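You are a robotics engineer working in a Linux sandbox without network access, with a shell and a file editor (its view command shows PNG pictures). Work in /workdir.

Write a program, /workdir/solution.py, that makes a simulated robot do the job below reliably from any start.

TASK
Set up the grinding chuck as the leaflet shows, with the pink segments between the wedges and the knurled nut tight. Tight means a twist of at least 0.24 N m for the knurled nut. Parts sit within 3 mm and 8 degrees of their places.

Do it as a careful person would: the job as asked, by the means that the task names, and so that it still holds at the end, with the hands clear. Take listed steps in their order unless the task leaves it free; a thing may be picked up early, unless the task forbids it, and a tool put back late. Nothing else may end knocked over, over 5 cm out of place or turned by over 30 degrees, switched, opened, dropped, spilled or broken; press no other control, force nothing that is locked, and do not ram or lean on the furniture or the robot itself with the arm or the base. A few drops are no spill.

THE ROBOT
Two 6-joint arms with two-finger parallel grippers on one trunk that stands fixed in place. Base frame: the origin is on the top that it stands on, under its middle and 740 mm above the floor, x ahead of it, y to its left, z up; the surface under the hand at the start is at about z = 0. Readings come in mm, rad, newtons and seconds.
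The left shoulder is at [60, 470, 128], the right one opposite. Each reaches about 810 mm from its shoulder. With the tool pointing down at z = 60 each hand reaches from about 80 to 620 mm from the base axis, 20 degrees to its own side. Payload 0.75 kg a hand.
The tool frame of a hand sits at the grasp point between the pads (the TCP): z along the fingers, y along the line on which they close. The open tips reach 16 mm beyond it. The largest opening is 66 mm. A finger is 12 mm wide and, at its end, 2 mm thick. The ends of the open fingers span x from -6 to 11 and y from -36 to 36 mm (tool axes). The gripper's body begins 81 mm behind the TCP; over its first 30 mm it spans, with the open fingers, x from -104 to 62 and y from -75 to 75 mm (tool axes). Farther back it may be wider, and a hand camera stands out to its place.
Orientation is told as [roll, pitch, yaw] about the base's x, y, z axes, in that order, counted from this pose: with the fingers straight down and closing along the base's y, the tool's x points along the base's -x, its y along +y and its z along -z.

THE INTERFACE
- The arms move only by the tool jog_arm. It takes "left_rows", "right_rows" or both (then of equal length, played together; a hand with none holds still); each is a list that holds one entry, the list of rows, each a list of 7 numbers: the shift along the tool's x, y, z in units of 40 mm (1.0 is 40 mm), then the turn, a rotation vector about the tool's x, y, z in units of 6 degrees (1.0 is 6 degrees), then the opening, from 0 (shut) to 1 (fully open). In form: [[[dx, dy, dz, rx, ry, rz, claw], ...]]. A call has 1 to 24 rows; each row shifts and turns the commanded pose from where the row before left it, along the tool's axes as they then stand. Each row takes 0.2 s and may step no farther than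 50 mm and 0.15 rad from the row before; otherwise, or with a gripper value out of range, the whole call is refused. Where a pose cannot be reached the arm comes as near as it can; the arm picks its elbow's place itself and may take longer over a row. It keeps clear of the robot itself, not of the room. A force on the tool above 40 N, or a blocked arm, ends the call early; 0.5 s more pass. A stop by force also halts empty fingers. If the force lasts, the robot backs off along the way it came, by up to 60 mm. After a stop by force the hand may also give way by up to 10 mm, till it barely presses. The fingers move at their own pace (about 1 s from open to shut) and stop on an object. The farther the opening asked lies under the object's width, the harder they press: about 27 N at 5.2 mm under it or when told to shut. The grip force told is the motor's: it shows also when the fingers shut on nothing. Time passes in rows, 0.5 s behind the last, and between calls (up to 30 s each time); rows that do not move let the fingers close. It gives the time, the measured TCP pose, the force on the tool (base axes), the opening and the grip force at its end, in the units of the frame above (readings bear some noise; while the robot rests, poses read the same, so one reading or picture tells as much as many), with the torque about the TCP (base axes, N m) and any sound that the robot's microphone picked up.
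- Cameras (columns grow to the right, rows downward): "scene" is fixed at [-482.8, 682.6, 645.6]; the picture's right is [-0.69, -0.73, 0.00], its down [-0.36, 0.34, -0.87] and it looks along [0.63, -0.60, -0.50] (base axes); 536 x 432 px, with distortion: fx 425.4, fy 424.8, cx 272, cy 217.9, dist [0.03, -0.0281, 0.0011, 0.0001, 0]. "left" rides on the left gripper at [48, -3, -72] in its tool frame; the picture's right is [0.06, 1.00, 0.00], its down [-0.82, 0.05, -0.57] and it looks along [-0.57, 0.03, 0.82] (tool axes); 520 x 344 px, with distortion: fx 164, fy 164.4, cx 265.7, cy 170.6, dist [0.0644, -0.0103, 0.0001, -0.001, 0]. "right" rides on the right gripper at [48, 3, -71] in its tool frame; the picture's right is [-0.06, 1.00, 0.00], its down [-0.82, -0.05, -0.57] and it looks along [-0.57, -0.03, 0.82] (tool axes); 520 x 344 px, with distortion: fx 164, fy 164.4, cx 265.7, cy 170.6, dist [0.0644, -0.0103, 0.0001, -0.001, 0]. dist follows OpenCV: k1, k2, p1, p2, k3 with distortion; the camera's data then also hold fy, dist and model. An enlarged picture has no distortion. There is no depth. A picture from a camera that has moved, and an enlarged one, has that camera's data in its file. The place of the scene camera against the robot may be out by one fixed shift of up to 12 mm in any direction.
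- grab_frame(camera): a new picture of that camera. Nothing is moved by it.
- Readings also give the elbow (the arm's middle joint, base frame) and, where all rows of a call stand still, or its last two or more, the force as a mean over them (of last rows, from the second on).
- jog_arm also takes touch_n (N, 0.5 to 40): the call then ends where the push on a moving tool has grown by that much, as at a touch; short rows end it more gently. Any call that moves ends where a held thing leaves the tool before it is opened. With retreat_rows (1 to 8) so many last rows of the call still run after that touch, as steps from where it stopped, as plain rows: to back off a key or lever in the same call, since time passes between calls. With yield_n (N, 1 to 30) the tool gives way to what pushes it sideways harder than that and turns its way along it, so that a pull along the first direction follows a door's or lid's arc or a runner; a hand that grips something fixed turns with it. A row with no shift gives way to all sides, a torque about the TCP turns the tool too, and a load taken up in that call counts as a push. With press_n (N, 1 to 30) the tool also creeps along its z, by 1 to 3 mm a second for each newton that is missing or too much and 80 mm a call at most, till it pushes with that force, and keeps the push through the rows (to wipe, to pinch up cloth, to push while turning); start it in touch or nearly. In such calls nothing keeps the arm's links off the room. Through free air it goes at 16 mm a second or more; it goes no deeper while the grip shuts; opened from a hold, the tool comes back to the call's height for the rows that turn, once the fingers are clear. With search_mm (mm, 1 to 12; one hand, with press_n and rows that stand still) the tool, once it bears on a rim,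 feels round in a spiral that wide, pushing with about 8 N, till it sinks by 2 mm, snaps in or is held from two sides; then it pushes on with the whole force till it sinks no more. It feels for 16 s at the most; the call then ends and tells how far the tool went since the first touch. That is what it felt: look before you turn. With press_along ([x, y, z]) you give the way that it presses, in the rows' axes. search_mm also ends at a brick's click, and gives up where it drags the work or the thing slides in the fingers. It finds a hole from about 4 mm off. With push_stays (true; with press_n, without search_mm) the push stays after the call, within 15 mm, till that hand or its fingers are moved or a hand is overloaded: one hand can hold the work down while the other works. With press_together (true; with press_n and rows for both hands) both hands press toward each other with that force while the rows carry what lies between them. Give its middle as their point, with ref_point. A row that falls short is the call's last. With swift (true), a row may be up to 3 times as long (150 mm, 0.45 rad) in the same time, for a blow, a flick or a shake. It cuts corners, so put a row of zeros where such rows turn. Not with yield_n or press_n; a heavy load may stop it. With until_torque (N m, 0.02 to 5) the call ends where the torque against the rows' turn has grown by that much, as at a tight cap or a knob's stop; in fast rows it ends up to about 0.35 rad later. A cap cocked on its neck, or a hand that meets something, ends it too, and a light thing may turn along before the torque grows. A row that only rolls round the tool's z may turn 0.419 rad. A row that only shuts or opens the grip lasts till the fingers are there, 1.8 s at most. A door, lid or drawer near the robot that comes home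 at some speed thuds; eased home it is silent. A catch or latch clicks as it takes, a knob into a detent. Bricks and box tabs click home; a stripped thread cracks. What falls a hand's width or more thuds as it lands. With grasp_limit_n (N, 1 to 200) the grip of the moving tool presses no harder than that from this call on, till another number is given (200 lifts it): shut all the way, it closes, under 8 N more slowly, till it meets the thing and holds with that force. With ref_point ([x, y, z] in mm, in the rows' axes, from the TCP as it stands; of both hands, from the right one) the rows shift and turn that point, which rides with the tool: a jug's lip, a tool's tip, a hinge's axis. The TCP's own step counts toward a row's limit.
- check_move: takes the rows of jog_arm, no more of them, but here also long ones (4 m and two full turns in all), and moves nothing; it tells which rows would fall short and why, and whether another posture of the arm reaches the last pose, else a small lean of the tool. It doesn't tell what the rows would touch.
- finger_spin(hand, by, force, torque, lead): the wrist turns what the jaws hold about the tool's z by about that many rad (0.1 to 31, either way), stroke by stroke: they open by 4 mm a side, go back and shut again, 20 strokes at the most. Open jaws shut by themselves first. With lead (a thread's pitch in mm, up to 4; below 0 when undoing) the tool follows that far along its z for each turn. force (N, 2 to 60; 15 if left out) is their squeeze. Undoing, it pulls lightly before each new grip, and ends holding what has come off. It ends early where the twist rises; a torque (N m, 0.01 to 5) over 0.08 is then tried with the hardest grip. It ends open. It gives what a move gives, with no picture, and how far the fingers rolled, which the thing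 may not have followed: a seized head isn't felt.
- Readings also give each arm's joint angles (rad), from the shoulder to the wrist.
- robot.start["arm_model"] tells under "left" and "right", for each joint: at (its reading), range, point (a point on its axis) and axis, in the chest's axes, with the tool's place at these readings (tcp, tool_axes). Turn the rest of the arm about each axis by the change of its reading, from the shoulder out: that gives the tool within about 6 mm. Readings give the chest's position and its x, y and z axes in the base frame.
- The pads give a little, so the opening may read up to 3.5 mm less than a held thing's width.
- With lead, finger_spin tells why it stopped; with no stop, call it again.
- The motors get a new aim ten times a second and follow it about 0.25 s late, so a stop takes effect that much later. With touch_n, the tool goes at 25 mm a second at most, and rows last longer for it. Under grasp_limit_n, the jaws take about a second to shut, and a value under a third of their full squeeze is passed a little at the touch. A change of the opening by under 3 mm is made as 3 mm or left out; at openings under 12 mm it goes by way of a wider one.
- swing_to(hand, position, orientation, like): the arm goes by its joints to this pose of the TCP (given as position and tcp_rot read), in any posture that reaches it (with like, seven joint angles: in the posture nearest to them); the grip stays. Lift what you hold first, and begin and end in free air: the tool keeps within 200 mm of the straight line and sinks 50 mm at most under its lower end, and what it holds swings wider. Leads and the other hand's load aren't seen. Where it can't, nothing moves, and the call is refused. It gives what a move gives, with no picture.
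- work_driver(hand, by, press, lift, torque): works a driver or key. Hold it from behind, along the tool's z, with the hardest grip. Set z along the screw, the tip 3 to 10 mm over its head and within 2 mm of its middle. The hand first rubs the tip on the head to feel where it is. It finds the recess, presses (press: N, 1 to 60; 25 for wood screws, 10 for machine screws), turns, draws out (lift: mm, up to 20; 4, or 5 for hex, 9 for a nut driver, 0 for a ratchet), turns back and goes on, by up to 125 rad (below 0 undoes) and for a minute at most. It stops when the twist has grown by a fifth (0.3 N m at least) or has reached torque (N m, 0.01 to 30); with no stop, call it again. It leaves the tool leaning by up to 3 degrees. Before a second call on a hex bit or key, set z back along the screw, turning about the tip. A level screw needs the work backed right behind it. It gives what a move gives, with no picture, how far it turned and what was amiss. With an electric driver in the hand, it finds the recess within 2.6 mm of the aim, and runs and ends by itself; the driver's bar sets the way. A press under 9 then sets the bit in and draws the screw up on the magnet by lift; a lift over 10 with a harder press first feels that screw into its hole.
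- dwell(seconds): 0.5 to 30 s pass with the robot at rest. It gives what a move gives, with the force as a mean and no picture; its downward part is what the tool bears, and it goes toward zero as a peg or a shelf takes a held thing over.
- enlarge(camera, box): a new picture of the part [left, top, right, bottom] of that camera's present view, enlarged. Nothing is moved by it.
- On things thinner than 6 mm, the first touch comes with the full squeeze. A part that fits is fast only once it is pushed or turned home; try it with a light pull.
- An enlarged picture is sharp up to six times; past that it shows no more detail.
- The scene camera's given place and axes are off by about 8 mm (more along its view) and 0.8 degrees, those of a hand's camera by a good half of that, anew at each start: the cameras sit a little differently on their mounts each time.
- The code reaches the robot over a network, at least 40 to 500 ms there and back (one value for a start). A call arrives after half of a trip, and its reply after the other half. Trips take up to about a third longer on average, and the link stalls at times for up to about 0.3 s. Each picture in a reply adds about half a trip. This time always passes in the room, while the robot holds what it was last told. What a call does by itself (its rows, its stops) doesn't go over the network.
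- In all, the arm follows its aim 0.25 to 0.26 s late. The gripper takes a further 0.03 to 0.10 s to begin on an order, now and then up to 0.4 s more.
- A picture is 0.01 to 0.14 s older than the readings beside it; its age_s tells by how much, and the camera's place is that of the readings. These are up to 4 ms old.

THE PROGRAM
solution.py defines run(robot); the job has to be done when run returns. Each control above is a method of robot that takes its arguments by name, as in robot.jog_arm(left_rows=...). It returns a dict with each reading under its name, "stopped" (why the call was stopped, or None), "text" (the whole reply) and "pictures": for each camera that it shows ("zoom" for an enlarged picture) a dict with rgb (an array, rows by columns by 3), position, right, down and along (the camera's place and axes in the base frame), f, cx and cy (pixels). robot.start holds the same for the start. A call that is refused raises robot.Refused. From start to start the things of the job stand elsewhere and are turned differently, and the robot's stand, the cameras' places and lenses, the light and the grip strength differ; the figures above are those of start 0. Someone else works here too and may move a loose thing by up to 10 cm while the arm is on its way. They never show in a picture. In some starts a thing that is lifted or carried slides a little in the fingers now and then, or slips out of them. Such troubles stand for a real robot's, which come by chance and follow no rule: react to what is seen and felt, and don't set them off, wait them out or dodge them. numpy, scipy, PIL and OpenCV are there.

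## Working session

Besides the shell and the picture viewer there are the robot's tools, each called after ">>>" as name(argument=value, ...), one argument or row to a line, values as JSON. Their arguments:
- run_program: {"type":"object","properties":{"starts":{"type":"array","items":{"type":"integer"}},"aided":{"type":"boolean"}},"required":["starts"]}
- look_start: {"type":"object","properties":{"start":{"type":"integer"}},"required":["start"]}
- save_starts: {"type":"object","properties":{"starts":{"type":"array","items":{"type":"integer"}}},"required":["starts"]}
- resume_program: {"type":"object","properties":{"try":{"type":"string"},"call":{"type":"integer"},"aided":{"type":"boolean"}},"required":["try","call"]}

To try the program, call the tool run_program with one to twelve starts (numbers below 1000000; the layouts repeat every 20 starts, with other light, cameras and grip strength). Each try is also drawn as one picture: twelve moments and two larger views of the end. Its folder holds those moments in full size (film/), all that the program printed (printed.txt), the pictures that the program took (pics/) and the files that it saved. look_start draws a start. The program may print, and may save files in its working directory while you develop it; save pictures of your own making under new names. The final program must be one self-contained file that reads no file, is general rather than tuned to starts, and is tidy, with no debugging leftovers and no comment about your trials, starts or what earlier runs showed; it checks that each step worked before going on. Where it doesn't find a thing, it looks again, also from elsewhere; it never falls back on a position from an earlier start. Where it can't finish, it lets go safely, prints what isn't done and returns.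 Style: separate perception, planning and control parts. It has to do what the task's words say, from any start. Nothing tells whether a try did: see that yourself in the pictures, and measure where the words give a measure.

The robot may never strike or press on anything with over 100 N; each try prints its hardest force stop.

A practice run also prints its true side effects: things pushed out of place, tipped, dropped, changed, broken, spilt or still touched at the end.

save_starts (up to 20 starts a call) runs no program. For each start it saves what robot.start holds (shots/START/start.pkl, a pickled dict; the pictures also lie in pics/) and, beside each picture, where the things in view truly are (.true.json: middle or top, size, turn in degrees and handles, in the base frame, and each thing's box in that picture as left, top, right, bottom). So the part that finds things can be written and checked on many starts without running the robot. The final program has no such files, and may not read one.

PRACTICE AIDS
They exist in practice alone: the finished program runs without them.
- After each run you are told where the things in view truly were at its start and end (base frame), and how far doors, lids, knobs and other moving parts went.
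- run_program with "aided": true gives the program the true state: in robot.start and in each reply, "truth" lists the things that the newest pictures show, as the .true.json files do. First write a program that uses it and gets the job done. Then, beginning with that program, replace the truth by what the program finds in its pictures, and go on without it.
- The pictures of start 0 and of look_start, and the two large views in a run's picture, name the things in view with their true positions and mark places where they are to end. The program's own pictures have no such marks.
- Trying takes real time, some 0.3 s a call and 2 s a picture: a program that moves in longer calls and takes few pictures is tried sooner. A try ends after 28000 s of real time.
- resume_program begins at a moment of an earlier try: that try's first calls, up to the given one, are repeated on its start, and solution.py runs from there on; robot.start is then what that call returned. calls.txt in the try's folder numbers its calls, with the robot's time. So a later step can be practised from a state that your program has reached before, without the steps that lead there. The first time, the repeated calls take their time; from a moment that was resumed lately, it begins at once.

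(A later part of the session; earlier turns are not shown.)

```bash
cd /workdir; cat src/g_arm.py src/h_look.py
```

```text
# ------------------------------------------------------------------------------------- control

FULL_GAP = 65.9


class Friction:
    """How far each joint's command must lead the joint for it to move: sag and friction, estimated as it goes."""

    SCATTER = np.array([1.5, 3, 4, 2.2, 3.5, 3]) / 1000

    def __init__(self):
        self.state = np.zeros((6, 2))
        self.covariance = np.tile(np.diag([0.002, 0.0012]) ** 2, (6, 1, 1))

    def lead(self, chain, joints, way):
        pivots = chain.links(joints)[1]
        reach = np.linalg.norm(pivots[4, :2] - pivots[0, :2])
        sag = np.array([0, 4.3 - 0.06 * reach, -6, 0, -0.5, 0]) / 1000
        band = np.array([2.2, 5.5 + 0.0276 * reach, 7, 1.4, 3, 3.2]) / 1000
        return sag + self.state[:, 0] + way * np.maximum(band + self.state[:, 1], 0.3 * band)

    def learn(self, way, shortfall, travel):
        self.covariance += np.diag([0.0005, 0.0003]) ** 2 + min(1, travel) * np.diag([0.002, 0.0007]) ** 2
        for j in np.flatnonzero(way):
            h = np.array([1, way[j]])
            gain = self.covariance[j] @ h / (h @ self.covariance[j] @ h + self.SCATTER[j] ** 2)
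            self.state[j] += gain * shortfall[j]
            self.covariance[j] -= np.outer(gain, h @ self.covariance[j])


class Arm:
    """One arm with its gripper and camera, steered in joint space round the friction of its joints."""

    STILL = np.array([0.4, 0.8, 0.5, 1.0, 1.0, 2.0]) / 1000

    def __init__(self, robot, side):
        self.robot, self.side, self.sign = robot, side, 1 if side == "left" else -1
        self.chain, self.friction = Chain(robot.start, side), Friction()
        self.lens = robot.start["pictures"][side]
        self.read(robot.start)
        self.calibration = Calibration(self.chain, inv(self.chain.forward(self.joints)) @ self.camera_pose(self.lens))
        self.command, self.claw = self.joints.copy(), min(1.0, self.gap / FULL_GAP)

    @staticmethod
    def camera_pose(data):
        return pose(data["position"], squared(np.array([data["right"], data["down"], data["along"]]).T))

    @property
    def hand(self):
        return self.calibration.hand(self.joints)

    def read(self, reply):
        rotation = Rotation.from_euler("xyz", reply[self.side + "_tcp_rot"]).as_matrix() @ FINGERS_DOWN
        rough = np.array(reply[self.side + "_joint angles"])[JOINTS]
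        joints = self.chain.inverse(pose(reply[self.side + "_position"], rotation), rough)
        self.joints = rough if joints is None else joints
        self.gap, self.twist = reply[self.side + "_finger_gap"], reply[self.side + "_moment"][2]
        return reply

    def resync(self):
        """Put the robot's hidden commanded pose where this program believes it to be. Only in free air."""
        joints, T = self.joints, self.chain.forward(self.joints)
        with contextlib.suppress(self.robot.Refused):
            self.read(self.robot.swing_to(
                hand=self.side, position=T[:3, 3].tolist(), like=np.insert(joints, 2, 0).tolist(),
                orientation=Rotation.from_matrix(T[:3, :3] @ FINGERS_DOWN).as_euler("xyz").tolist()))
            self.command, self.friction = joints, Friction()

    def rows(self, commands):
        """The rows that lead from each of these joint commands to the next."""
        poses = [self.chain.forward(joints) for joints in commands]
        steps = [untwist(inv(a) @ b) for a, b in zip(poses, poses[1:])]
        return [np.r_[step[:3] / 40, np.degrees(step[3:]) / 6, self.claw].tolist() for step in steps]

    def play(self, commands, pace, rest=0):
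        """Send joint commands as rows of at most pace mm, then rest rows that stand still."""
        path = [self.command]
        for command in commands:
            quarters = np.array(self.rows(np.linspace(path[-1], command, 5)))[:, :6].reshape(4, 2, 3)
            count = max(4 * (np.linalg.norm(quarters, axis=2) * [40 / pace, 0.8]).max(), np.abs(command - path[-1]).max() / 0.13)
            path += list(np.linspace(path[-1], command, int(count) + 2)[1:])
        path += path[-1:] * rest
        for first in range(0, len(path) - 1, 24):
            stopped = self.jog(path[first + 1:first + 25])
            if stopped:
                raise Trouble(f"the {self.side} arm {stopped.split(';')[0]}")

    def jog(self, commands, **options):
        """Gives why the move was stopped, or None. After a stop the robot's command is its measured pose."""
        path = [self.command, *commands]
        try:
            reply = self.read(self.robot.jog_arm(**{self.side + "_rows": [self.rows(path)]}, **options))
        except self.robot.Refused as refusal:
            raise Trouble(f"the {self.side} arm refused a move: {refusal}") from refusal
        self.command = self.joints if reply["stopped"] else commands[-1]
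        shortfall = re.search(r"out of reach\D*(\d+)(?:.*?short by ([\d.]+))?", reply["text"])
        if shortfall:
            row = min(int(shortfall[1]), len(commands))
            before, after = path[row - 1:row + 1]
            length = np.linalg.norm((self.chain.forward(after) - self.chain.forward(before))[:3, 3])
            self.command = after + (before - after) * min(1, float(shortfall[2] or 0) / max(length, 0.1))
            raise Blocked(f"the {self.side} arm fell short of its target")
        return reply["stopped"]

    def may_go(self, target):
        """Ask the robot whether it would let the hand go straight to a pose."""
        try:
            commands, _, _ = self.led(self.straight(target))
        except Blocked:
            return False
        return "fall short" not in self.robot.check_move(**{self.side + "_rows": [self.rows([self.command, *commands])]})["text"]

    @property
    def wrist(self):
        """The wrist's roll, clockwise as seen from above."""
        return self.joints[5] * self.chain.mirror

    def roll(self, angle, **options):
        """Turn the wrist alone, clockwise; tells whether it was stopped."""
        steps = np.linspace(0, angle * self.chain.mirror, int(abs(angle) / 0.33) + 2)[1:]
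        return bool(self.jog([self.command + np.eye(6)[5] * step for step in steps], **options))

    def led(self, waypoints):
        """Commands that lead each joint through waypoints by its friction; also the joints' last way and their goal."""
        commands, here, way = [], self.joints, None
        for goal in waypoints:
            before, way = way, np.sign(goal - here) * (np.abs(goal - here) > self.STILL)
            if before is None or (way != before).any():
                commands.append(here + self.friction.lead(self.chain, here, way))
            here = np.where(way, goal, here)
            commands.append(here + self.friction.lead(self.chain, here, way))
        return commands, way, here

    def follow(self, waypoints, pace=30, learn=True):
        commands, way, goal = self.led(waypoints)
        travel = np.linalg.norm((goal - self.joints)[:5])
        self.play(commands, pace, rest=1)
        if learn:
            self.friction.learn(way, goal - self.joints, travel)

    def go(self, target):
        """Move the hand by the shortest way of the joints. Only high above the table."""
        joints = self.calibration.joints(target)
        if not self.chain.allows(joints):
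            raise Blocked(f"the {self.side} arm cannot reach its target")
        self.follow([joints])

    def relax(self):
        """Take the push out of the joints."""
        with contextlib.suppress(Blocked):
            self.play([self.joints + self.friction.lead(self.chain, self.joints, 0)], 30, 1)

    def straight(self, target):
        """Joint waypoints on the straight line to a hand pose."""
        start, joints, waypoints = self.hand, self.joints, []
        step = untwist(inv(start) @ target)
        for share in np.linspace(0, 1, int(np.linalg.norm(step[:3]) / 25) + 2)[1:]:
            joints = self.calibration.joints(start @ twist(share * step), joints)
            if joints is None:
                raise Blocked(f"the {self.side} arm cannot reach its target")
            waypoints.append(joints)
        return waypoints

    def line(self, target, pace=15, learn=True):
        self.follow(self.straight(target), pace, learn)

    def lift(self, height, pace=12):
        """Raise the hand; slantwise away from the robot's post where the robot allows no other way."""
        top = raised(self.hand, height)
        x, y = unit(top[:2, 3])
        targets = [pose([out * x - round_ * y, out * y + round_ * x, 0]) @ top
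                   for out, round_ in ((0, 0), (4, 0), (8, 5), (8, -5), (20, 0))]
        self.line(top if apart(top, pose()) > 130 else next(filter(self.may_go, targets), targets[-1]), pace)

    def withdraw(self, gap):
        """Open to at least this gap and get into free air, whatever stops the hand on its way."""
        for _ in range(4):
            with contextlib.suppress(Trouble):
                self.grip(max(gap, self.gap))
                self.lift(np.clip(120 - self.hand[2, 3], 15, 70))
                break
        self.resync()

    def miss(self, target, point=UP * TIP):
        """How far a point of the hand (its frame) is from its target: sideways, upward, and in degrees."""
        shift = apply(self.hand, point) - apply(target, point)
        return np.linalg.norm(shift[:2]), shift[2], angle_between(target, self.hand)

    def settle(self, target, sideways=0.6, upward=1.0, point=UP * TIP):
        """Correct the hand's pose till it is within these bounds; tells whether it came within twice of them."""
        for _ in range(8):
            aside, above, turned = self.miss(target, point)
            if aside < sideways and abs(above) < upward and turned < 0.8:
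                return True
            with contextlib.suppress(Blocked):
                self.line(target)
        aside, above, _ = self.miss(target, point)
        return aside < 2 * sideways and abs(above) < 2 * upward

    def grip(self, gap):
        """Open or shut the fingers while the joints stay where they are."""
        self.claw = float(np.clip(gap / FULL_GAP, 0, 1))
        self.play([], 30, 2)

    def box_round(self, points, border):
        """The 3:2 box of the camera's view that shows these points of the room, border rad wider."""
        local = apply(inv(self.hand @ self.calibration.mount), points)
        ray = local[:, :2] / np.maximum(local[:, 2:], 10)
        r2 = np.minimum((ray * ray).sum(1, keepdims=True), 3)
        pixels = self.lens["f"] * ray * (1 + self.lens["dist"][0] * r2 + self.lens["dist"][1] * r2 * r2)
        pixels += [self.lens["cx"], self.lens["cy"]]
        full = np.array(self.lens["rgb"].shape[1::-1])
        low, high = (np.clip(p, 0, full) for p in (pixels.min(0) - border * self.lens["f"], pixels.max(0) + border * self.lens["f"]))
        size = np.minimum(np.array([1.5, 1]) * max(58, *((high - low) / [1.5, 1])), full)
        corner = np.clip((low + high - size) / 2, 0, full - size)
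        return np.r_[corner, corner + size]

    def shoot(self, *boxes):
        pictures = [self.robot.enlarge(camera=self.side, box=[int(v) for v in box])["pictures"]["zoom"] for box in boxes]
        return Shot([Picture(p) for p in pictures], self.joints, self.gap, self.calibration)


# ---------------------------------------------------------------------- control: looking around

SURVEY_TILES = ([90, 0, 285, 130], [245, 0, 440, 130])
CHUCK_TILE = [130, 0, 390, 173]
SURVEY_PLACES = ([(175, y) for y in (330, 230, 130, 30)],
                 [(x, y) for x, ys in ((250, (0, 90, 180, 270, 380)), (110, (280, 190, 100))) for y in ys])
# Yaw from the arm's heading, height, distance back from the axis, roll and pitch.
CHUCK_VIEWS = ((0, 170, 30, 0, 0), (-50, 115, 30, 8, 0), (-100, 150, 20, 0, 10), (-150, 115, 30, -8, 0),
               (-20, 115, 30, 0, -10), (50, 150, 30, 8, 0), (100, 115, 20, 0, 10), (150, 130, 30, -8, 0))


def survey_pose(arm, x, y):
    return hand_down([x, arm.sign * y, 250], -arm.sign * 90)


def parked_pose(arm):
    return survey_pose(arm, 200, 370)


def chuck_view(arm, chuck, yaw, height, back, roll=0, pitch=0):
    heading = np.degrees(np.arctan2(*(chuck[:2, 3] - arm.chain.pivots[0, :2])[::-1]))
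    return hand_down([*chuck[:2, 3], height], heading + yaw) @ pose([-back, 0, 0], turn(np.radians([roll, pitch, 0])))


def survey_shots(arm, places):
    shots = []
    for place in places:
        arm.go(survey_pose(arm, *place))
        shots.append(arm.shoot(*SURVEY_TILES))
    return shots


def sight_fingers(arm):
    """Tie the camera to the hand by looking at the fingertips."""
    calibration = arm.calibration
    for y, gap in itertools.product((330, 400, 260, 190), (30, FULL_GAP)):
        arm.go(survey_pose(arm, 175, y))
        arm.grip(gap)
        shot = arm.shoot(arm.box_round(apply(arm.hand, finger_outline(arm.gap).points), 0.1))
        found = fit_fingers(shot)
        if found.score > 0.8:
            calibration.finger_sights.append(calibration.sight(shot, found, doubt(0.3, 0.3, 0.5, 0.2, 0.2, 0.2)))
        if len(calibration.finger_sights) == 2:
            break
    if not calibration.finger_sights:
        raise Trouble(f"the {arm.side} camera does not make out its fingers")
    adjust([calibration], pose())


def sight_chuck(arm, chuck):
    """Calibrate an arm by looking at the chuck from many sides; gives the chuck's pose as this arm sees it."""
    calibration, shots = arm.calibration, []
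    for yaw, height, *others in CHUCK_VIEWS:
        views = [chuck_view(arm, chuck, yaw, z, *others) for z in (height, 115)]
        for view in [T for T in views if arm.chain.allows(calibration.joints(T), 0.15)][:1]:
            arm.go(view)
            shot = arm.shoot(CHUCK_TILE)
            found = fit_chuck_roughly(shot, chuck)
            if found.score > 0.5:
                shots.append(shot)
                calibration.chuck_sights.append(calibration.sight(shot, found, doubt(0.4, 0.4, 0.4, 0.15, 0.15, 30)))
                chuck = adjust([calibration], chuck)
    if len(shots) < 5:
        raise Trouble(f"the {arm.side} camera does not make out the chuck")
    for shot in shots:
        shot.update()
    turned = turn_to_pins(shots[::2], chuck)
    chuck = turned @ yawed(60 * round(yaw_of(inv(turned) @ chuck) / 60))
    calibration.chuck_sights = [calibration.sight(shot, fit([shot], CHUCK, chuck, doubt(3, 3, 3, 1, 1, 2), (6, 3, 2, 1.5)),
                                                  doubt(0.25, 0.25, 0.25, 0.07, 0.07, 0.1)) for shot in shots]
    return chuck


class Lookout:
    """Keeps the world up to date with the hands' cameras."""

    def __init__(self, arms, world):
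        self.arms, self.world, self.wood = arms, world, {}

    def prepare(self):
        """Calibrate both arms and find everything on the table."""
        for arm in self.arms:
            arm.line(hand_down([200, arm.sign * 380, 250], 0), 30)
            arm.go(parked_pose(arm))
            arm.resync()
        chuck, shots = None, []
        for count, arm in enumerate(self.arms, 1):
            sight_fingers(arm)
            own = survey_shots(arm, SURVEY_PLACES[0])
            self.wood[arm.calibration] = wood_colour(own)
            chuck = sight_chuck(arm, self.seek_chuck(arm, own) if chuck is None else chuck)
            chuck = adjust([a.calibration for a in self.arms[:count]], chuck)
            arm.go(parked_pose(arm))
            shots += own
        for shot in shots:
            shot.update()
        self.world.furnish(chuck, self.seek_leaflet(shots))
        for shot in shots:
            self.take_in(shot)

    def seek_chuck(self, arm, shots):
        for places in SURVEY_PLACES[1:] + ([],):
            chuck = find_chuck(shots)
            if chuck is not None:
                return chuck
            shots = survey_shots(arm, places)
        raise Trouble("the chuck is not to be seen")

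    def seek_leaflet(self, shots):
        leaflet = find_leaflet(shots, self.wood)
        if leaflet is None:
            raise Trouble("the leaflet, which the hands must keep clear of, is not to be seen")
        return leaflet

    def travel(self, arm, goal, load=None):
        """Take a hand to a pose, round everything that is known, after parking the other one."""
        for other in self.arms:
            if other is not arm and apart(other.hand, parked_pose(other)) > 40:
                other.follow(plan_route(self.world, other, parked_pose(other)))
        arm.follow(plan_route(self.world, arm, goal, load))

    def search(self, near):
        """Look for missing parts from more and more places, beginning near a pose."""
        for places in SURVEY_PLACES:
            views = [(arm, survey_pose(arm, *place)) for arm in self.arms for place in places]
            for arm, view in sorted(views, key=lambda entry: apart(entry[1], near)):
                if self.world.missing() and arm.chain.allows(arm.calibration.joints(view)):
                    self.travel(arm, view)
                    self.take_in(arm.shoot(*SURVEY_TILES))

    def see_chuck(self, shot, blockers):
        """The chuck's pose as an arm has to take it in its present posture."""
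        prior = doubt(1.5, 1.5, 1.5, 0.3, 0.3, 0.5)
        return self.follow_chuck(fit([shot], self.world.assembly(), self.world.chuck, prior, (10, 5, 3, 2), blockers))

    def follow_chuck(self, found):
        world = self.world
        if found.score < 0.28:
            raise Trouble("the chuck is not where it was")
        if apart(found.pose, world.chuck) > 2 or abs(yaw_of(inv(world.chuck) @ found.pose)) > 1.2:
            world.furnish(yawed(yaw_of(found.pose), [*found.pose[:2, 3], 0]), world.leaflet)
        return found.pose

    def check_seat(self, shot, chuck, kind, seat):
        """Note whether a part sits in a seat, stands askew there or is not there at all; tells whether it sits."""
        world, goal = self.world, chuck @ kind.seats[seat]
        noted = next((p for p in world.seated(kind) if p.seat == seat), None)
        blockers = apply(chuck, world.assembly(noted).triangles)
        if len(visible_points(shot, kind.solid, goal, blockers)) < 60:
            return noted is not None
        others = [raised(goal, z) for z in np.arange(4, kind.entry + 4, 4)]
        others += [goal @ pose([0, 0, a / 6]) @ pitched(a) for a in (8, 16, 24, 32) if kind is SEGMENT]
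        found = refit(shot, kind.solid, goal, table_doubt(goal, 3, 4, 1.5, 4), blockers, others, 0.55)
        error, top = inv(goal) @ found.pose, UP * kind.height
        shift = apply(error, top) - top
        shift[2] -= np.clip(shift[2], -1, kind.entry if kind is NUT else 1)
        sits = found.score > 0.3 and np.linalg.norm(shift) < 2.8 and angle_between(error, pose()) < 7
        world.forget(noted)
        world.parts = [p for p in world.parts if p.seat is not None or p.kind is not kind or apart(p.pose, goal) > 15]
        if sits or found.score > 0.4:
            world.parts.append(Part(kind, world.chuck @ kind.seats[seat] @ (pose() if sits else error), seat if sits else None))
        return sits

    def inspect(self, arm, also=()):
        """From above, follow the chuck wherever it was pushed, and check its segments and these other (kind, seat) pairs."""
        world = self.world
        self.travel(arm, chuck_view(arm, world.chuck, 0, 170, 30))
        shot, shifts = arm.shoot(CHUCK_TILE), np.arange(-24, 25, 12)
        others = [world.chuck @ yawed(a, [x, y, 0]) for x in shifts for y in shifts for a in (0, -10, 10)]
        chuck = self.follow_chuck(refit(shot, world.assembly(), world.chuck, doubt(6, 6, 1.5, 0.3, 0.3, 4), NO_TRIANGLES, others, 0.42))
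        for kind, seat in [(SEGMENT, p.seat) for p in world.seated(SEGMENT)] + list(also):
            self.check_seat(shot, chuck, kind, seat)

    def take_in(self, shot):
        """Check the loose parts that a shot should show, drop those that it doesn't, and add what is new in it."""
        world, doubtful = self.world, []
        for part in world.loose():
            blockers = world.faces_near(part.pose, part)
            if in_plain_view(shot, part.kind.solid, part.pose, blockers):
                score = fit_loose_part(shot, part.kind, [part.pose], blockers).score
                if score < 0.5:
                    world.parts.remove(part)
                    doubtful += [part] * bool(score > 0.27)
        new = [Part(kind, found.pose) for kind, found in find_parts(shot, self.wood[shot.calibration], world.known_faces())]
        for part in new + doubtful:
            same = [p for p in doubtful if p.kind is part.kind and p.matches(part.pose)]
            if all(np.linalg.norm((part.middle - p.middle)[:2]) > 17 for p in world.loose()):
                world.parts.append(same[0] if same else part)
```

```bash
cd /workdir; cat src/i_hand.py
```

```text
# --------------------------------------------------------------------- control: handling parts

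TIGHT = 0.24
WRIST_RANGE = 2.85


class Handler:
    """Carries out one transfer. held is the part's pose in the hand's frame while the fingers are shut on it."""

    def __init__(self, lookout, transfer):
        self.lookout, self.world = lookout, lookout.world
        self.arm, self.part, self.kind, self.grasp = transfer.arm, transfer.part, transfer.part.kind, transfer.grasp
        self.start, self.seat, self.held = transfer.start, transfer.seat, None
        self.bound_for = self.start @ self.grasp.hand
        self.goal = transfer.goal if self.seat is None else inv(self.world.chuck) @ transfer.goal

    # Seeing

    def close_box(self, T):
        return self.arm.box_round(apply(T, self.kind.solid.corners), 0.07)

    def chuck_box(self):
        return self.arm.box_round(apply(self.world.chuck, CHUCK.corners), 0.03)

    def see_part(self, shot, T):
        """The pose of the part that is to be picked, fitted from one near it."""
        found = fit_loose_part(shot, self.kind, [T], self.world.faces_near(T, self.part))
        if self.part not in self.world.parts or found.score < 0.3:
            self.world.forget(self.part)
            raise Trouble(f"the {self.kind.name} is not where it was")
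        seen = Part(self.kind, found.pose)
        if np.isinf(awkwardness(self.world, self.arm, seen.pose @ self.grasp.hand, self.grasp.width + PICK_PLAY - 5, self.part)):
            self.world.forget(self.part)
            self.world.parts.append(seen)
            raise Trouble(f"there is less room round the {self.kind.name} than it seemed")
        return found.pose

    def see_held(self, shot):
        """Find how the part sits between the fingers, where it may have slid or turned."""
        T, axes, pad = shot.hand @ self.held, np.kron(np.eye(2), self.held[:3, :3]), pose([3, 0, TIP - 5])
        slid = [shot.hand @ pad @ pose([x, 0, z]) @ pitched(a) @ inv(pad) @ self.held
                for x, z in ((0, 0), (0, 5), (0, 10), (5, 3), (-5, 3)) for a in (0, -12, 12, -25, 25)]
        found = refit(shot, self.kind.solid, T, axes.T @ doubt(4, 0.7, 4, 1.5, 6, 2) @ axes, self.world.faces_near(T), slid)
        if found.score < 0.3 or not self.holding():
            raise Trouble(f"the {self.kind.name} is not between the fingers as it should be")
        self.held = inv(shot.hand) @ found.pose

    def holding(self):
        return self.arm.claw == 0 and -5 < self.arm.gap - self.grasp.width < 3

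    def aim(self):
        """Look at the held part and its goal; gives the hand pose that puts it there."""
        shot = self.arm.shoot(self.close_box(self.arm.hand @ self.held), *[self.chuck_box()] * (self.seat is not None))
        self.see_held(shot)
        frame = pose() if self.seat is None else self.lookout.see_chuck(shot, apply(shot.hand @ self.held, self.kind.solid.triangles))
        return frame @ self.goal @ inv(self.held)

    def miss(self, target):
        return self.arm.miss(target, self.held[:3, 3])

    def check_seat(self):
        T = self.world.chuck @ self.goal
        shot = self.arm.shoot(self.close_box(T), self.chuck_box())
        chuck = self.lookout.see_chuck(shot, apply(T, self.kind.solid.triangles))
        if not self.lookout.check_seat(shot, chuck, self.kind, self.seat):
            raise Trouble(f"the {self.kind.name} does not sit right")

    # Picking

    def pick(self):
        arm, T = self.arm, self.start
        hand = T @ self.grasp.hand
        arm.grip(self.grasp.width + PICK_PLAY)
        self.lookout.travel(arm, raised(hand, max(45, 100 - hand[2, 3])))
        shot = arm.shoot(self.close_box(T), arm.box_round(column(90, 1, T[:2, 3]).reshape(-1, 3), 0))
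        self.lookout.take_in(shot)
        T = self.see_part(shot, T)
        hand = T @ self.grasp.hand
        if not arm.may_go(hand):
            raise Blocked(f"the hand would meet the robot at the {self.kind.name}")
        arm.line(raised(hand, apply(T, self.kind.solid.corners)[:, 2].max() + 12 - apply(hand, UP * TIP)[2]))
        T = self.see_part(arm.shoot(self.close_box(T)), T)
        hand = T @ self.grasp.hand
        arm.settle(raised(hand, arm.miss(hand)[1]), 1.5, 4)
        arm.line(raised(hand, 5), 10)
        self.world.forget(self.part)
        if not arm.settle(hand, 1.1, 1.2):
            raise Trouble(f"the fingers do not get round the {self.kind.name}")
        arm.relax()
        arm.grip(0)
        if not self.holding():
            raise Trouble(f"the fingers did not shut on the {self.kind.name}")
        self.held = pose([0, -apply(inv(arm.hand) @ T, self.grasp.contact)[1], 0]) @ inv(arm.hand) @ T
        arm.lift(20, 10)
        self.see_held(arm.shoot(self.close_box(arm.hand @ self.held)))

    # Placing

    def carry(self, height):
        """Bring the part to this height above its goal; gives the hand pose for the goal itself, as far as it is known."""
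        target = (pose() if self.seat is None else self.world.chuck) @ self.goal @ inv(self.held)
        self.lookout.travel(self.arm, raised(target, height), apply(self.held, self.kind.solid.points[::4]))
        return target

    def line_up(self, height):
        """Bring the part exactly above its goal, by sight; gives the hand pose for the goal itself."""
        bounds = (2.5, 4, 2.5) if self.seat is None else (0.9, 3, 1.0)
        for _ in range(4):
            target = self.aim()
            if np.all(np.abs(self.miss(raised(target, height))) < bounds):
                return target
            self.arm.settle(raised(target, height), 0.6 * bounds[0], 2, self.held[:3, 3])
        return target

    def lower(self, target, overshoot):
        """Go straight down in short steps till the part is there or is held up."""
        height = self.miss(target)[1]
        for goal in np.linspace(height, -overshoot, int(max(0, height + overshoot) / 5.5) + 2)[1:]:
            self.arm.line(raised(target, goal), 8, learn=False)
            if self.miss(target)[1] > goal + 6:
                break

    def let_go(self):
        self.arm.relax()
        self.arm.grip(self.arm.gap + RELEASE_PLAY)
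        self.held = None
        self.arm.lift(45)

    def stand_on_table(self):
        target = self.carry(12)
        with contextlib.suppress(Trouble):
            target = self.line_up(12)
        self.lower(target, 1.5)
        self.let_go()
        self.world.parts.append(Part(self.kind, self.goal))

    def goes_in(self, target):
        """Lower the part into its seat; tells whether it got there."""
        self.lower(target, 2)
        aside, above, _ = self.miss(self.aim())
        return aside < 2 and above < 4

    def lift_out(self, height):
        self.arm.lift(height - self.miss(self.world.chuck @ self.goal @ inv(self.held))[1], 10)

    def insert(self):
        """Put the part in its place, lifting it and aiming anew where it catches."""
        hover = self.kind.entry + 9
        self.carry(hover)
        for _ in range(4):
            if self.goes_in(self.line_up(hover)):
                return
            self.lift_out(hover)
        raise Trouble(f"the {self.kind.name} does not go into its place")

    # The whole transfer

    def carry_out(self):
        self.pick()
        self.bound_for = (pose() if self.seat is None else self.world.chuck) @ self.goal @ self.grasp.hand
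        if self.seat is None:
            return self.stand_on_table()
        self.insert()
        self.let_go()
        self.check_seat()

    def recover(self):
        """After trouble: stand a part that is still held on the table, free the hand, and see what became of the chuck."""
        arm, seat, at_chuck = self.arm, self.seat, apart(self.arm.hand, self.world.chuck) < 100
        if self.held is not None and self.holding():
            with contextlib.suppress(Trouble):
                arm.lift(25, 10)
                self.seat, self.goal = None, set_down_pose(self.world, arm, self.kind, self.grasp, arm.hand)
                self.stand_on_table()
        if self.held is not None and self.holding():
            with contextlib.suppress(Trouble):
                self.lower(raised(arm.hand, -apply(arm.hand @ self.held, self.kind.solid.corners)[:, 2].min()), 0)
        arm.withdraw(self.grasp.width + RELEASE_PLAY)
        if at_chuck:
            self.lookout.inspect(arm, [(self.kind, seat)] * (seat is not None))


class NutHandler(Handler):
    """Starts the nut on its thread. It is only ever turned clockwise on the stud, so the wrist is wound back beforehand."""

    def insert(self):
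        joints = self.arm.calibration.joints(self.world.chuck @ self.goal @ inv(self.held))
        self.goal = self.goal @ yawed(np.degrees(WRIST_RANGE + joints[5] * self.arm.chain.mirror))
        super().insert()

    def on_stud(self):
        aside, above, _ = self.miss(self.aim())
        return aside < 2 and above < NUT.entry + 1.5

    def goes_in(self, target):
        """Set the nut on the stud and give it one stroke; tells whether it then withstands a light pull."""
        self.lower(raised(target, NUT.entry), 2)
        if not self.on_stud():
            return False
        self.arm.roll(WRIST_RANGE - self.arm.wrist, until_torque=0.15)
        self.arm.line(raised(self.arm.hand, 6), 8, learn=False)
        return self.on_stud()

    def lift_out(self, height):
        super().lift_out(height)
        self.arm.roll(-WRIST_RANGE - self.arm.wrist)


class Tightener:
    """Runs the nut down the stud, stroke by stroke, and tightens it. nut is its pose as it was seen last."""

    GRASP = GRASPS[NUT][0]

    def __init__(self, lookout, arm):
        self.lookout, self.arm = lookout, arm
        self.nut = raised(lookout.world.chuck @ NUT.seats[0], NUT.entry - 2)

    def see_nut(self):
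        """Gives the hand pose, at the present yaw, that has the nut in the middle of the fingers."""
        shot = self.arm.shoot(self.arm.box_round(apply(self.nut, NUT.solid.corners), 0.1))
        others = [pose(shift) @ self.nut for shift in itertools.product((0, -4, 4), repeat=3)]
        found = refit(shot, NUT.solid, self.nut, doubt(2, 2, 3, 0.5, 0.5, 1), NO_TRIANGLES, others, 0.55)
        if found.score < 0.4:
            raise Trouble("the nut is not where it was")
        self.nut = pose(found.pose[:3, 3])
        return hand_down(self.nut[:3, 3] + UP * self.GRASP.hand[2, 3], yaw_of(self.arm.hand) + 180)

    def wind_back(self):
        self.arm.grip(self.GRASP.width + RELEASE_PLAY)
        self.arm.roll(-WRIST_RANGE - self.arm.wrist)

    def approach(self):
        self.lookout.travel(self.arm, chuck_view(self.arm, self.nut, 0, self.nut[2, 3] + 50, 0))
        self.wind_back()
        self.arm.settle(raised(self.see_nut(), 20), 1.5, 4)
        self.arm.line(raised(self.see_nut(), 3), 10)

    def regrip(self):
        """Open, turn back, and centre the open fingers on the nut; gives the nut's height above its seat."""
        self.wind_back()
        if not self.arm.settle(self.see_nut(), 0.9, 2.0):
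            raise Trouble("the fingers do not get round the nut")
        self.arm.relax()
        return self.nut[2, 3] - NUT.seats[0][2, 3]

    def stroke(self):
        """Turn the nut as far as the wrist goes; tells whether it began to resist."""
        self.arm.grip(0)
        snug = self.arm.roll(WRIST_RANGE - self.arm.wrist, until_torque=0.15)
        self.check_grip()
        return snug

    def check_grip(self):
        if self.arm.gap < self.GRASP.width - 4 or apart(self.arm.hand, self.nut) > 6:
            raise Trouble("the fingers slid off the nut")

    def creep(self, steps):
        """Turn on in small steps and give the twist that is read after each."""
        for _ in range(steps):
            if self.arm.roll(0.08):
                raise Trouble("the hand was stopped while it turned the nut")
            yield self.arm.twist

    def tighten(self):
        """Turn slowly till the nut resists well beyond tight or the fingers begin to slide round it.

        Gives the greatest steady twist, less the wrist's friction.
        """
        friction = np.mean(list(self.creep(4)))
        self.arm.grip(0)
        readings, best, start = [], 0.0, self.arm.hand
        for reading in self.creep(40):
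            readings.append(reading - friction)
            best = max(best, np.sum(readings[-3:]) / 3)
            if best > 1.5 * TIGHT or apart(self.arm.hand, start) > 3:
                break
        return best

    def carry_out(self):
        """Gives the twist that the nut took."""
        self.approach()
        snug, twists = False, [0.0]
        for _ in range(14):
            height = self.regrip()
            if not snug or height > 2:
                snug = self.stroke() or height < -0.5
                continue
            twists.append(self.tighten())
            if max(twists) > 1.3 * TIGHT or len(twists) > 3:
                break
        self.arm.grip(self.GRASP.width + RELEASE_PLAY)
        self.arm.lift(45)
        return max(twists) if height < 2 else 0.0


# ------------------------------------------------------------------------------------- the job

def transfer_one(lookout, kind):
    """Plan and carry out one transfer of a part of this kind; gives the arm that worked."""
    world = lookout.world
    if not world.loose(kind):
        raise Trouble(f"a {kind.name} is nowhere to be seen")
    transfer = plan_transfer(world, lookout.arms, kind)
    handler = (NutHandler if kind is NUT and transfer.seat is not None else Handler)(lookout, transfer)
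    try:
        handler.carry_out()
    except Trouble as trouble:
        print(f"Trying again: {trouble}.")
        world.setbacks.append((handler.arm, handler.bound_for, np.inf if isinstance(trouble, Blocked) else 2))
        handler.recover()
        lookout.search(handler.arm.hand)
    return handler.arm


def assemble(lookout):
    """Bring the parts onto the chuck in the leaflet's order; gives the arm that started the nut."""
    world = lookout.world
    lookout.search(world.chuck)
    for _ in range(60):
        kind = world.next_kind()
        if kind in world.missing():
            lookout.search(world.chuck)
        arm = transfer_one(lookout, kind)
        if kind is SEGMENT and world.next_kind() is STAR:
            lookout.inspect(arm)
        if world.next_kind() is None:
            return arm
    raise Trouble(f"too many tries with the {kind.name} failed")


def screw_down(lookout, arm):
    """Gives the twist that the nut took."""
    for _ in range(3):
        try:
            return Tightener(lookout, arm).carry_out()
        except Trouble as trouble:
            print(f"Trying again: {trouble}.")
            arm.withdraw(Tightener.GRASP.width + RELEASE_PLAY)
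            lookout.inspect(arm)
    raise Trouble("the nut cannot be screwed down")


def run(robot):
    world, twist_taken = World(), 0.0
    lookout = Lookout([Arm(robot, side) for side in ("right", "left")], world)
    try:
        lookout.prepare()
        arm = assemble(lookout)
        twist_taken = screw_down(lookout, arm)
        lookout.inspect(arm)
    except (Trouble, robot.Refused) as trouble:
        print(f"Giving up: {trouble}.")
    for kind in KINDS:
        if world.free_seats(kind):
            print(f"Not done: {len(world.free_seats(kind))} x {kind.name} not in place.")
    if twist_taken < 1.1 * TIGHT:
        print(f"Not done: the nut is not known to be tight; it took {twist_taken:.2f} N m.")
    for arm in lookout.arms:
        with contextlib.suppress(Trouble):
            arm.follow(plan_route(world, arm, parked_pose(arm)))
```

```bash
cd /workdir; cat dev/tr.py; cat dev/lg.py; tail -60 runs/023_start152/trace.txt
```

```text
"""Trace harness: runs sol.run with its methods wrapped."""
import sol, rec, time, traceback, os, shutil
from sol import *
np.set_printoptions(precision=1,suppress=True,linewidth=220)
D=lambda T:untwist(T)*[1,1,1,57.3,57.3,57.3]
def instrument(r,path='trace.txt',dump=True):
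    log=open(path,'w'); last={}
    num=lambda:(len(r.log)-1 if isinstance(r,rec.Recorder) else r.i)+getattr(r,'__dict__').get('offset',0)
    P=lambda *a:print(num(),*a,file=log,flush=True)
    def wrap(cls,name,after=None,before=None):
        old=getattr(cls,name)
        def f(self,*a,**k):
            if before: before(self,*a)
            try: out=old(self,*a,**k)
            except Trouble as e:
                if not getattr(e,'told',0): e.told=1; P('TROUBLE in',name,':',e,'score',round(last['f'].score,2) if 'f' in last else '')
                raise
            if after: after(self,out,*a)
            return out
        setattr(cls,name,f)
    oldfit=sol.fit
    def fit(*a,**k): last['f']=oldfit(*a,**k); return last['f']
    sol.fit=fit
    for n in('best_fit','fit_loose_part','refit'):
        def mk(old):
            def g(*a,**k): last['f']=old(*a,**k); return last['f']
            return g
        setattr(sol,n,mk(getattr(sol,n)))
    S=lambda:round(last['f'].score,2)
    inv_=lambda w:' '.join(f'{p.kind.name.split()[1][:3]}({p.middle[0]:.0f},{p.middle[1]:.0f})' for p in w.loose())
    def begin(h):
        P('==',h.kind.name,h.arm.side,'seat',h.seat,'tilt',round(lean_of(h.start@h.grasp.hand)),round(lean_of(h.goal@h.grasp.hand)),'width',h.grasp.width,'from',h.part.middle,'up',round(h.start[2,2],2),'t',round(r.now))
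        if dump: rec.dump(h,f'state_{num()}.pkl')
    wrap(Handler,'carry_out',before=begin)
    wrap(Handler,'see_part',lambda h,o,s,T:P(' part',S(),D(inv(T)@o)))
    wrap(Handler,'see_held',lambda h,o,s:P(' held',S(),D(h.grasp.hand@h.held),h.arm.gap))
    wrap(Lookout,'see_chuck',lambda l,o,s,T:last.update(c=(S(),D(inv(l.world.chuck)@o))))
    wrap(Handler,'aim',lambda h,o:P(' aim',D(inv(o@h.held)@h.arm.hand@h.held),'chuck',*last.get('c',())))
    wrap(Handler,'lower',lambda h,o,T,x:P(' lower',round(h.arm.miss(T,h.held[:3,3])[1],1),r.reply[h.arm.side+'_contact_force']))
    def seat_before(l,shot,chuck,kind,seat): last.pop('f',None)
    wrap(Lookout,'check_seat',lambda l,o,shot,chuck,kind,seat:P(' seat',kind.name.split()[1],seat,o,*((S(),round(last['f'].support),D(inv(chuck@kind.seats[seat])@last['f'].pose)) if 'f' in last else ('hidden',))),seat_before)
    wrap(Lookout,'follow_chuck',lambda l,o,f:last.pop('insp',0) and P(' inspect',round(f.score,2),D(o)))
    wrap(Lookout,'inspect',before=lambda l,*a:last.update(insp=1))
    wrap(Tightener,'regrip',lambda h,o:P(' regrip',S(),round(o,2)))
    wrap(Tightener,'stroke',lambda h,o:P(' stroke',o,h.arm.gap,round(apart(h.arm.hand,h.nut),1),r.reply[h.arm.side+'_contact_force']))
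    wrap(Tightener,'tighten',lambda h,o:P(' tighten',round(o,3),round(h.arm.wrist,2),round(apart(h.arm.hand,h.nut),1),r.reply[h.arm.side+'_grasp_force']))
    wrap(Tightener,'carry_out',before=lambda h:(P('== tighten t',round(r.now)),dump and rec.dump(h,f'state_{num()}.pkl')))
    wrap(Handler,'recover',before=lambda h:P(' recover',h.arm.gap,h.held is not None))
    for n in('pick','insert','check_seat','stand_on_table','let_go','carry'): wrap(Handler,n)
    wrap(Arm,'settle',lambda a,o,T,*x:o or P(' unsettled',np.array(a.miss(T))))
    wrap(Arm,'jog',lambda a,o,rows:o and P(' STOP',o[:75],r.reply[a.side+'_contact_force'],a.hand[:3,3]))
    wrap(Lookout,'prepare',lambda l,o:P('chuck',D(l.world.chuck),'leaflet',D(l.world.leaflet),len(l.world.parts),inv_(l.world)))
    first=[]
    def bef(l,s):
        last['inv']=inv_(l.world); last['L']=l; first.append(s)
        if len(first)==8 and dump:
            parts=l.world.parts; l.world.parts=[]; rec.dump((l,first),'survey.pkl'); l.world.parts=parts
        del first[9:]
    def aft(l,o,s):
        a,b=set(last['inv'].split()),set(inv_(l.world).split())
        if a!=b: P(' take_in','-',*(a-b),'+',*(b-a))
    wrap(Lookout,'take_in',aft,bef)
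    wrap(Lookout,'search',before=lambda l,n:l.world.missing() and P(' search',[k.name for k in l.world.missing()]))
    wrap(Lookout,'travel')
    return P,last
def run(robot,job=None):
    r=rec.Recorder(robot); P,last=instrument(r); shutil.copy(sol.__file__,'sol_used.txt'); t=time.process_time()
    try: (job or sol.run)(r)
    except Exception: print(traceback.format_exc()[-1500:]); P(traceback.format_exc())
    finally: P('end t',round(r.now),'cpu',round(time.process_time()-t)); r.save(); 'L' in last and rec.dump(last['L'],'state_end.pkl')
import sys,pickle,numpy as np
np.set_printoptions(precision=1,suppress=True,linewidth=220)
d,a,b=sys.argv[1],int(sys.argv[2]),int(sys.argv[3])
log,_=pickle.load(open(f'/workdir/runs/{d}/log.pkl','rb'))
for i in range(a,min(b+1,len(log))):
    n,k,r=log[i]
    if isinstance(r,str): print(i,n,'REFUSED',r); continue
    side='left' if 'left_rows' in k or k.get('camera')=='left' or k.get('hand')=='left' else 'right'
    if n=='enlarge': continue
    if n=='check_move': print(i,n,side); continue
    rows=np.array(k.get(side+'_rows',[[[0]*7]]))[0]
    p=np.array(r[side+'_position'])
    T=[t for t in r.get('truth') or [] if 'chuck' not in t['name'] and 'leaf' not in t['name']]
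    t=min(T,key=lambda t:np.linalg.norm(np.array(t['centre'])-p)) if T else None; ch=[t for t in r.get('truth') or [] if 'chuck' in t['name']]
    print(i,n[:3],side[0],len(rows),rows[:,:3].sum(0)*40,'rz',round(rows[:,5].sum()*.1047,2),'q',r[side+'_joint angles'][6],'M',r[side+'_moment'][2],ch and ch[0]['centre'][:2],'t',r['time_s'],p,'F',r[side+'_contact_force'],'gap',r[side+'_finger_gap'],r[side+'_grasp_force'],t and (t['name'].split()[-1],t['centre'],t['yaw']),(r['stopped'] or '')[:70],r.get('sound') or '', r['text'].split('\n')[0][:200] if len(sys.argv)>4 else '')
527  part 0.65 [ 0.1  0.5 -0.4  0.1  0.3 -0. ]
534  held 0.6 [-0.1  0.   0.1  0.4 -0.2  0.2] 29.4
538  held 0.48 [-0.1  0.   0.1  0.6 -0.1  0.1] 29.4
538  aim [ 0.6  2.  53.5  0.   0.6  0.6] chuck 0.44 [ 0.1  0.1 -0.5  0.2 -0.5 -0.4]
544  held 0.49 [-0.1  0.1  0.2  0.5 -0.1  0.1] 29.4
544  aim [ 0.8  0.4 51.   0.1 -0.1  0. ] chuck 0.44 [-0.2  0.2 -0.8  0.1 -0.3 -0.3]
554  lower 0.4 [1.5, -7.6, 12.2]
556  held 0.5 [-0.3  0.1  0.3  0.2 -0.2  0.2] 29.4
556  aim [-0.   0.5  1.4 -0.9 -0.4  0.6] chuck 0.36 [-0.1  0.9 -1.6  0.7 -0.6 -0.7]
561  seat clamp 0 True 0.5 425 [ 0.3  0.7  0.3 -0.1  0.7  0.1]
561 == thick washer right seat 0 tilt 0 0 width 24 from [  74.4 -239.9    4.1] up 1.0 t 745
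567  part 0.76 [-0.3 -0.5  0.   0.1 -0.  -0.2]
570  part 0.7 [ 0.2 -0.4 -0.5  0.  -0.2  0.7]
576  held 0.78 [ 0.1  1.3  0.3  0.  -0.1 -0. ] 22.7
579  held 0.83 [ 0.1  1.4  0.1  0.2 -0.2 -0. ] 22.7
579  aim [-0.6  0.4 24.9  0.2 -0.4  0.8] chuck 0.5 [ 0.4 -0.1 -0.1 -0.2  0.1 -0.7]
584  lower -0.4 [1.5, 3.7, 8.9]
586  held 0.69 [ 0.1  1.4  0.1  0.5 -0.1  0.1] 22.7
586  aim [ 0.2 -0.6 -0.1  0.5 -0.1  0.1] chuck 0.48 [ 0.3 -0.2 -0.4 -0.3  0.1 -0.5]
591  seat washer 0 True 0.77 206 [ 0.3 -0.8  0.6  0.6 -0.   0. ]
591 == knurled nut right seat 0 tilt 1 0 width 32 from [ 212.6 -214.     7.7] up 1.0 t 789
595  part 0.82 [ 0.2 -0.  -0.6 -0.2  0.3 -1.1]
598  part 0.8 [-0.2 -0.2 -0.  -0.2  0.1 -0.4]
608  held 0.85 [ 0.7  1.   0.5  0.2 -0.2 -0.4] 31.0
612  held 0.86 [ 0.7  1.1  0.5  0.2 -0.2 -0.5] 31.0
612  aim [ 1.1  0.7 18.5  1.1  0.3 -0.2] chuck 0.37 [-0.   0.6 -0.7  1.   0.3 -0.1]
621  held 0.85 [ 0.7  1.1  0.5  0.2 -0.2 -0.7] 31.0
621  aim [-0.4 -0.2 17.3 -0.   0.  -0.1] chuck 0.39 [ 0.1  0.2 -0.9  0.8  0.2 -0. ]
623  lower -0.6 [1.6, 8.3, 13.5]
625  held 0.86 [ 0.8  1.5  1.1  1.5 -0.2 -0.9] 31.0
625  aim [-0.8 -0.4  7.9  0.7 -0.8  0.2] chuck 0.47 [ 0.2  0.2 -0.6  0.5 -0.7 -0.3]
629  held 0.85 [ 0.6  0.8  2.4  1.2 -0.7 -1. ] 31.0
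629  aim [-0.5 -0.5  7.2  0.5 -0.7 33.8] chuck 0.42 [-0.1  0.1 -1.   0.3 -0.5 -0.3]
634  seat nut 0 True 0.84 313 [ 0.3 -0.3  6.9  0.  -0.   0. ]
634 == tighten t 847
648  regrip 0.85 5.96
650  stroke False 31.0 0.9 [-3.7, -15.0, -5.1]
654  regrip 0.84 4.63
656  stroke False 31.0 0.2 [-0.7, -6.4, -0.3]
662  regrip 0.83 3.44
664  stroke False 31.2 0.4 [1.4, 0.9, 0.7]
668  regrip 0.83 2.16
670  stroke False 31.4 0.4 [-0.2, -4.6, -0.1]
675  regrip 0.82 0.74
677  STOP stopped in row 15 (right hand): the torque grew by the amount asked; the co [-1.4, 1.0, -0.9] [156.6  -1.1  80. ]
677  stroke True 30.6 5.0 [-1.4, 1.0, -0.9]
689  regrip 0.81 -0.38
698  tighten 0.281 -2.24 5.8 23.8
710  regrip 0.81 -0.11
719  tighten 0.264 -2.24 4.4 23.6
725  regrip 0.82 -0.26
734  tighten 0.298 -2.22 3.4 23.4
739  inspect 0.52 [161.5  -1.8   0.3   0.2  -0.1  -1. ]
739  seat segment 3 True 0.79 213 [ 0.3 -0.3 -0.7  0.  -0.2  0.3]
739  seat segment 2 True 0.67 168 [-1.4  0.5 -1.1  0.2 -0.   0.3]
739  seat segment 1 True 0.63 224 [-0.7  0.1  0.1 -0.2 -0.3  0.2]
739  seat segment 4 True hidden
739  seat segment 5 True 0.8 84 [ 0.5  0.4 -1.3  0.5 -0.2 -0.3]
739  seat segment 0 True 0.71 199 [ 0.4 -0.3 -0.3 -0.  -0.  -0.5]
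742 end t 1009 cpu 46
```

```bash
cd /workdir; tail -90 runs/023_start145/trace.txt
```

```text
510  seat segment 4 True 0.68 180 [-0.7  0.3  1.  -0.  -0.4  0.6]
510  seat segment 1 True 0.71 113 [-0.3  0.4 -0.5  0.   0.3  0.3]
510  seat segment 5 True 0.57 228 [ 0.3 -0.3  0.4 -0.2 -0.5 -0.4]
510  seat segment 0 True 0.65 199 [-0.2 -0.8  0.7 -0.3  0.  -0.1]
510 == star clamp left seat 0 tilt 0 0 width 30 from [295.7 321.2   8.2] up 1.0 t 648
514  part 0.73 [ 0.1  0.3  0.2  0.  -0.1  0. ]
517  part 0.68 [-0.2  0.3 -0.3 -0.1  0.1  0. ]
528  held 0.62 [-0.6  0.3 -0.8  0.  -0.  -0.3] 29.4
532  held 0.59 [-0.7  0.3 -0.8  0.  -0.1 -0.2] 29.4
532  aim [ 0.4  1.5 48.2 -0.2  0.1 -0.3] chuck 0.66 [-0.2  0.1 -0.5  0.2 -0.3  0.3]
537  held 0.59 [-0.7  0.3 -0.8  0.  -0.1 -0.3] 29.4
537  aim [ 0.3  0.8 50.8  0.2 -0.1 -0.2] chuck 0.66 [-0.4  0.2 -0.9  0.2 -0.3  0.3]
547  lower 0.3 [2.4, -5.6, 7.3]
549  held 0.6 [-0.8  0.3 -0.6 -0.5 -0.2 -0.3] 29.4
549  aim [ 0.3 -0.4  0.6 -0.5 -0.  -0. ] chuck 0.55 [-0.3  0.5 -0.9  0.2 -0.3  0.4]
554  seat clamp 0 True 0.66 441 [ 0.1  0.5  0.4 -0.   0.6 -0.1]
554 == thick washer right seat 0 tilt 0 0 width 24 from [  15.4 -253.5    4.1] up 1.0 t 706
560  part 0.77 [-1.4  0.5  0.5 -0.  -0.  -0. ]
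563  part 0.7 [-0.1  0.  -0.4 -0.  -0.   1.2]
571  held 0.78 [-0.   0.   0.6  0.1 -0.   0.1] 23.0
574  held 0.8 [-0.   0.   0.5  0.2 -0.   0.2] 23.0
574  aim [ 0.3 -1.5 26.8  0.1  0.3 -0.4] chuck 0.51 [ 0.1  0.3 -0.3  0.  -0.4  0.4]
580  held 0.8 [-0.   0.   0.5  0.2 -0.2  0.3] 23.0
580  aim [ 0.5 -0.3 24.9 -0.2 -0.1  0.1] chuck 0.49 [ 0.   0.2 -0.4  0.  -0.5  0.3]
585  lower 0.1 [0.4, -9.2, 5.1]
587  held 0.69 [-0.1  0.1  0.4  0.1  0.2  0.5] 23.0
587  aim [0.5 0.5 0.1 0.4 0.1 0. ] chuck 0.48 [-0.2 -0.1 -0.5 -0.1 -0.3  0.5]
592  seat washer 0 True 0.79 210 [ 0.5 -0.2  1.   0.2  0.1  0.2]
592 == knurled nut right seat 0 tilt 1 0 width 32 from [ 216.2 -240.2    7.7] up 1.0 t 759
596  part 0.83 [-0.4 -0.3 -0.1 -0.2  0.3  0.5]
599  part 0.75 [-0.2 -0.2 -0.2 -0.   0.1  1.3]
606  held 0.82 [-0.1 -0.   0.2  0.1  0.2  0.1] 31.3
610  held 0.86 [-0.1  0.   0.3  0.2  0.1  0.5] 31.3
610  aim [-1.4  0.3 16.6  0.3 -0.5 -0. ] chuck 0.57 [-0.1  0.2 -0.3  0.3 -0.3  0.4]
619  held 0.87 [-0.1  0.   0.3  0.2  0.1  0.6] 31.3
619  aim [-0.  -0.5 17.9 -0.   0.1  0. ] chuck 0.56 [-0.1  0.1 -0.7  0.3 -0.3  0.5]
622  lower -0.1 [3.1, 10.1, 14.0]
624  held 0.88 [ 0.1  0.3  0.3  0.7 -0.2  0.7] 31.3
624  aim [-0.5 -0.2  8.   0.3 -0.3  0. ] chuck 0.57 [-0.3  0.2 -0.5  0.2 -0.3  0.4]
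628  held 0.84 [-0.4 -0.7 -2.9 -0.1 -0.2  0.9] 31.3
628  aim [-0.5 -0.2  7.   0.1 -0.3 34.4] chuck 0.55 [-0.3  0.2 -0.7  0.2 -0.3  0.4]
633  seat nut 0 True 0.85 317 [ 0.6  0.3  7.2 -0.3  0.3  0.9]
633 == tighten t 812
647  regrip 0.85 5.97
649  stroke False 31.3 0.6 [0.9, 5.6, 0.4]
654  regrip 0.84 4.38
656  stroke False 31.3 0.3 [-1.0, -6.0, -1.5]
660  regrip 0.84 3.4
662  stroke False 31.1 0.4 [0.2, 3.3, 1.0]
666  regrip 0.83 2.08
668  stroke False 31.1 0.2 [-0.5, -1.1, -0.4]
673  regrip 0.83 0.64
675  STOP stopped in row 15 (right hand): the torque grew by the amount asked; the co [-4.6, -0.6, 3.7] [160.6  -0.1  79. ]
675 TROUBLE in stroke : the fingers slid off the nut score 0.83
680  inspect 0.56 [168.2   0.5  -0.3   0.1  -0.3   0.5]
680  seat segment 3 True 0.72 196 [ 0.2  0.2  0.2  0.1 -0.3  0.2]
680  seat segment 2 True 0.66 169 [ 0.3  0.7 -0.4  0.5 -0.2  0. ]
680  seat segment 4 True 0.89 31 [-0.4  0.5  1.   0.1 -0.4 -0.1]
680  seat segment 1 True 0.64 233 [-0.2  0.6 -0.1  0.5  0.1  0.6]
680  seat segment 5 True 0.73 124 [ 0.   0.1  0.   0.2 -0.2  0. ]
680  seat segment 0 True 0.68 189 [-0.1 -0.9  0.6 -0.3  0.  -0.3]
680 == tighten t 900
692  regrip 0.82 -0.19
694  STOP stopped in row 2 (right hand): the torque grew by the amount asked; the com [0.6, 5.9, 3.1] [168.    0.4  78.9]
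694  stroke True 31.6 0.2 [0.6, 5.9, 3.1]
698  regrip 0.82 -0.47
709  tighten 0.271 -2.1 4.4 22.8
720  unsettled [2.4 2.9 0.3]
720 TROUBLE in regrip : the fingers do not get round the nut score 0.83
726  inspect 0.57 [167.7   0.8  -0.2   0.1  -0.2   0.5]
726  seat segment 3 True 0.7 198 [ 0.2  0.   0.1  0.  -0.3  0.1]
726  seat segment 2 True 0.67 169 [ 0.2  0.6 -0.2  0.4 -0.2 -0.1]
726  seat segment 4 True 0.91 32 [-0.4  0.4  0.8 -0.  -0.4 -0.2]
726  seat segment 1 True 0.68 226 [-0.3  0.5  0.5  0.5 -0.   0.5]
726  seat segment 5 True 0.73 125 [ 0.1  0.2 -0.1  0.3 -0.3  0.1]
726  seat segment 0 True 0.66 190 [-0.1 -0.9  0.4 -0.2  0.1 -0.4]
726 == tighten t 957
738  regrip 0.82 0.02
740  STOP stopped in row 2 (right hand): the torque grew by the amount asked; the com [-2.2, -8.3, -0.7] [168.7   1.5  79.2]
740  stroke True 31.3 1.7 [-2.2, -8.3, -0.7]
751  regrip 0.82 -0.45
760  tighten 0.407 -2.28 1.3 23.2
765  inspect 0.56 [168.2   0.9  -0.2   0.2  -0.3   0.5]
765  seat segment 3 True 0.72 195 [ 0.2  0.2  0.1  0.2 -0.3  0.1]
765  seat segment 2 True 0.66 175 [ 0.2  0.6 -0.1  0.3 -0.2  0.1]
765  seat segment 4 True 0.93 27 [-0.3  0.4 -0.1  0.1 -0.1 -0.1]
765  seat segment 1 True 0.67 224 [-0.5  0.5  0.9  0.4  0.   0.5]
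765  seat segment 5 True 0.74 122 [ 0.   0.1  0.   0.2 -0.2  0.1]
765  seat segment 0 True 0.66 188 [-0.1 -0.9  0.5 -0.3  0.1 -0.4]
768 end t 1017 cpu 45
```

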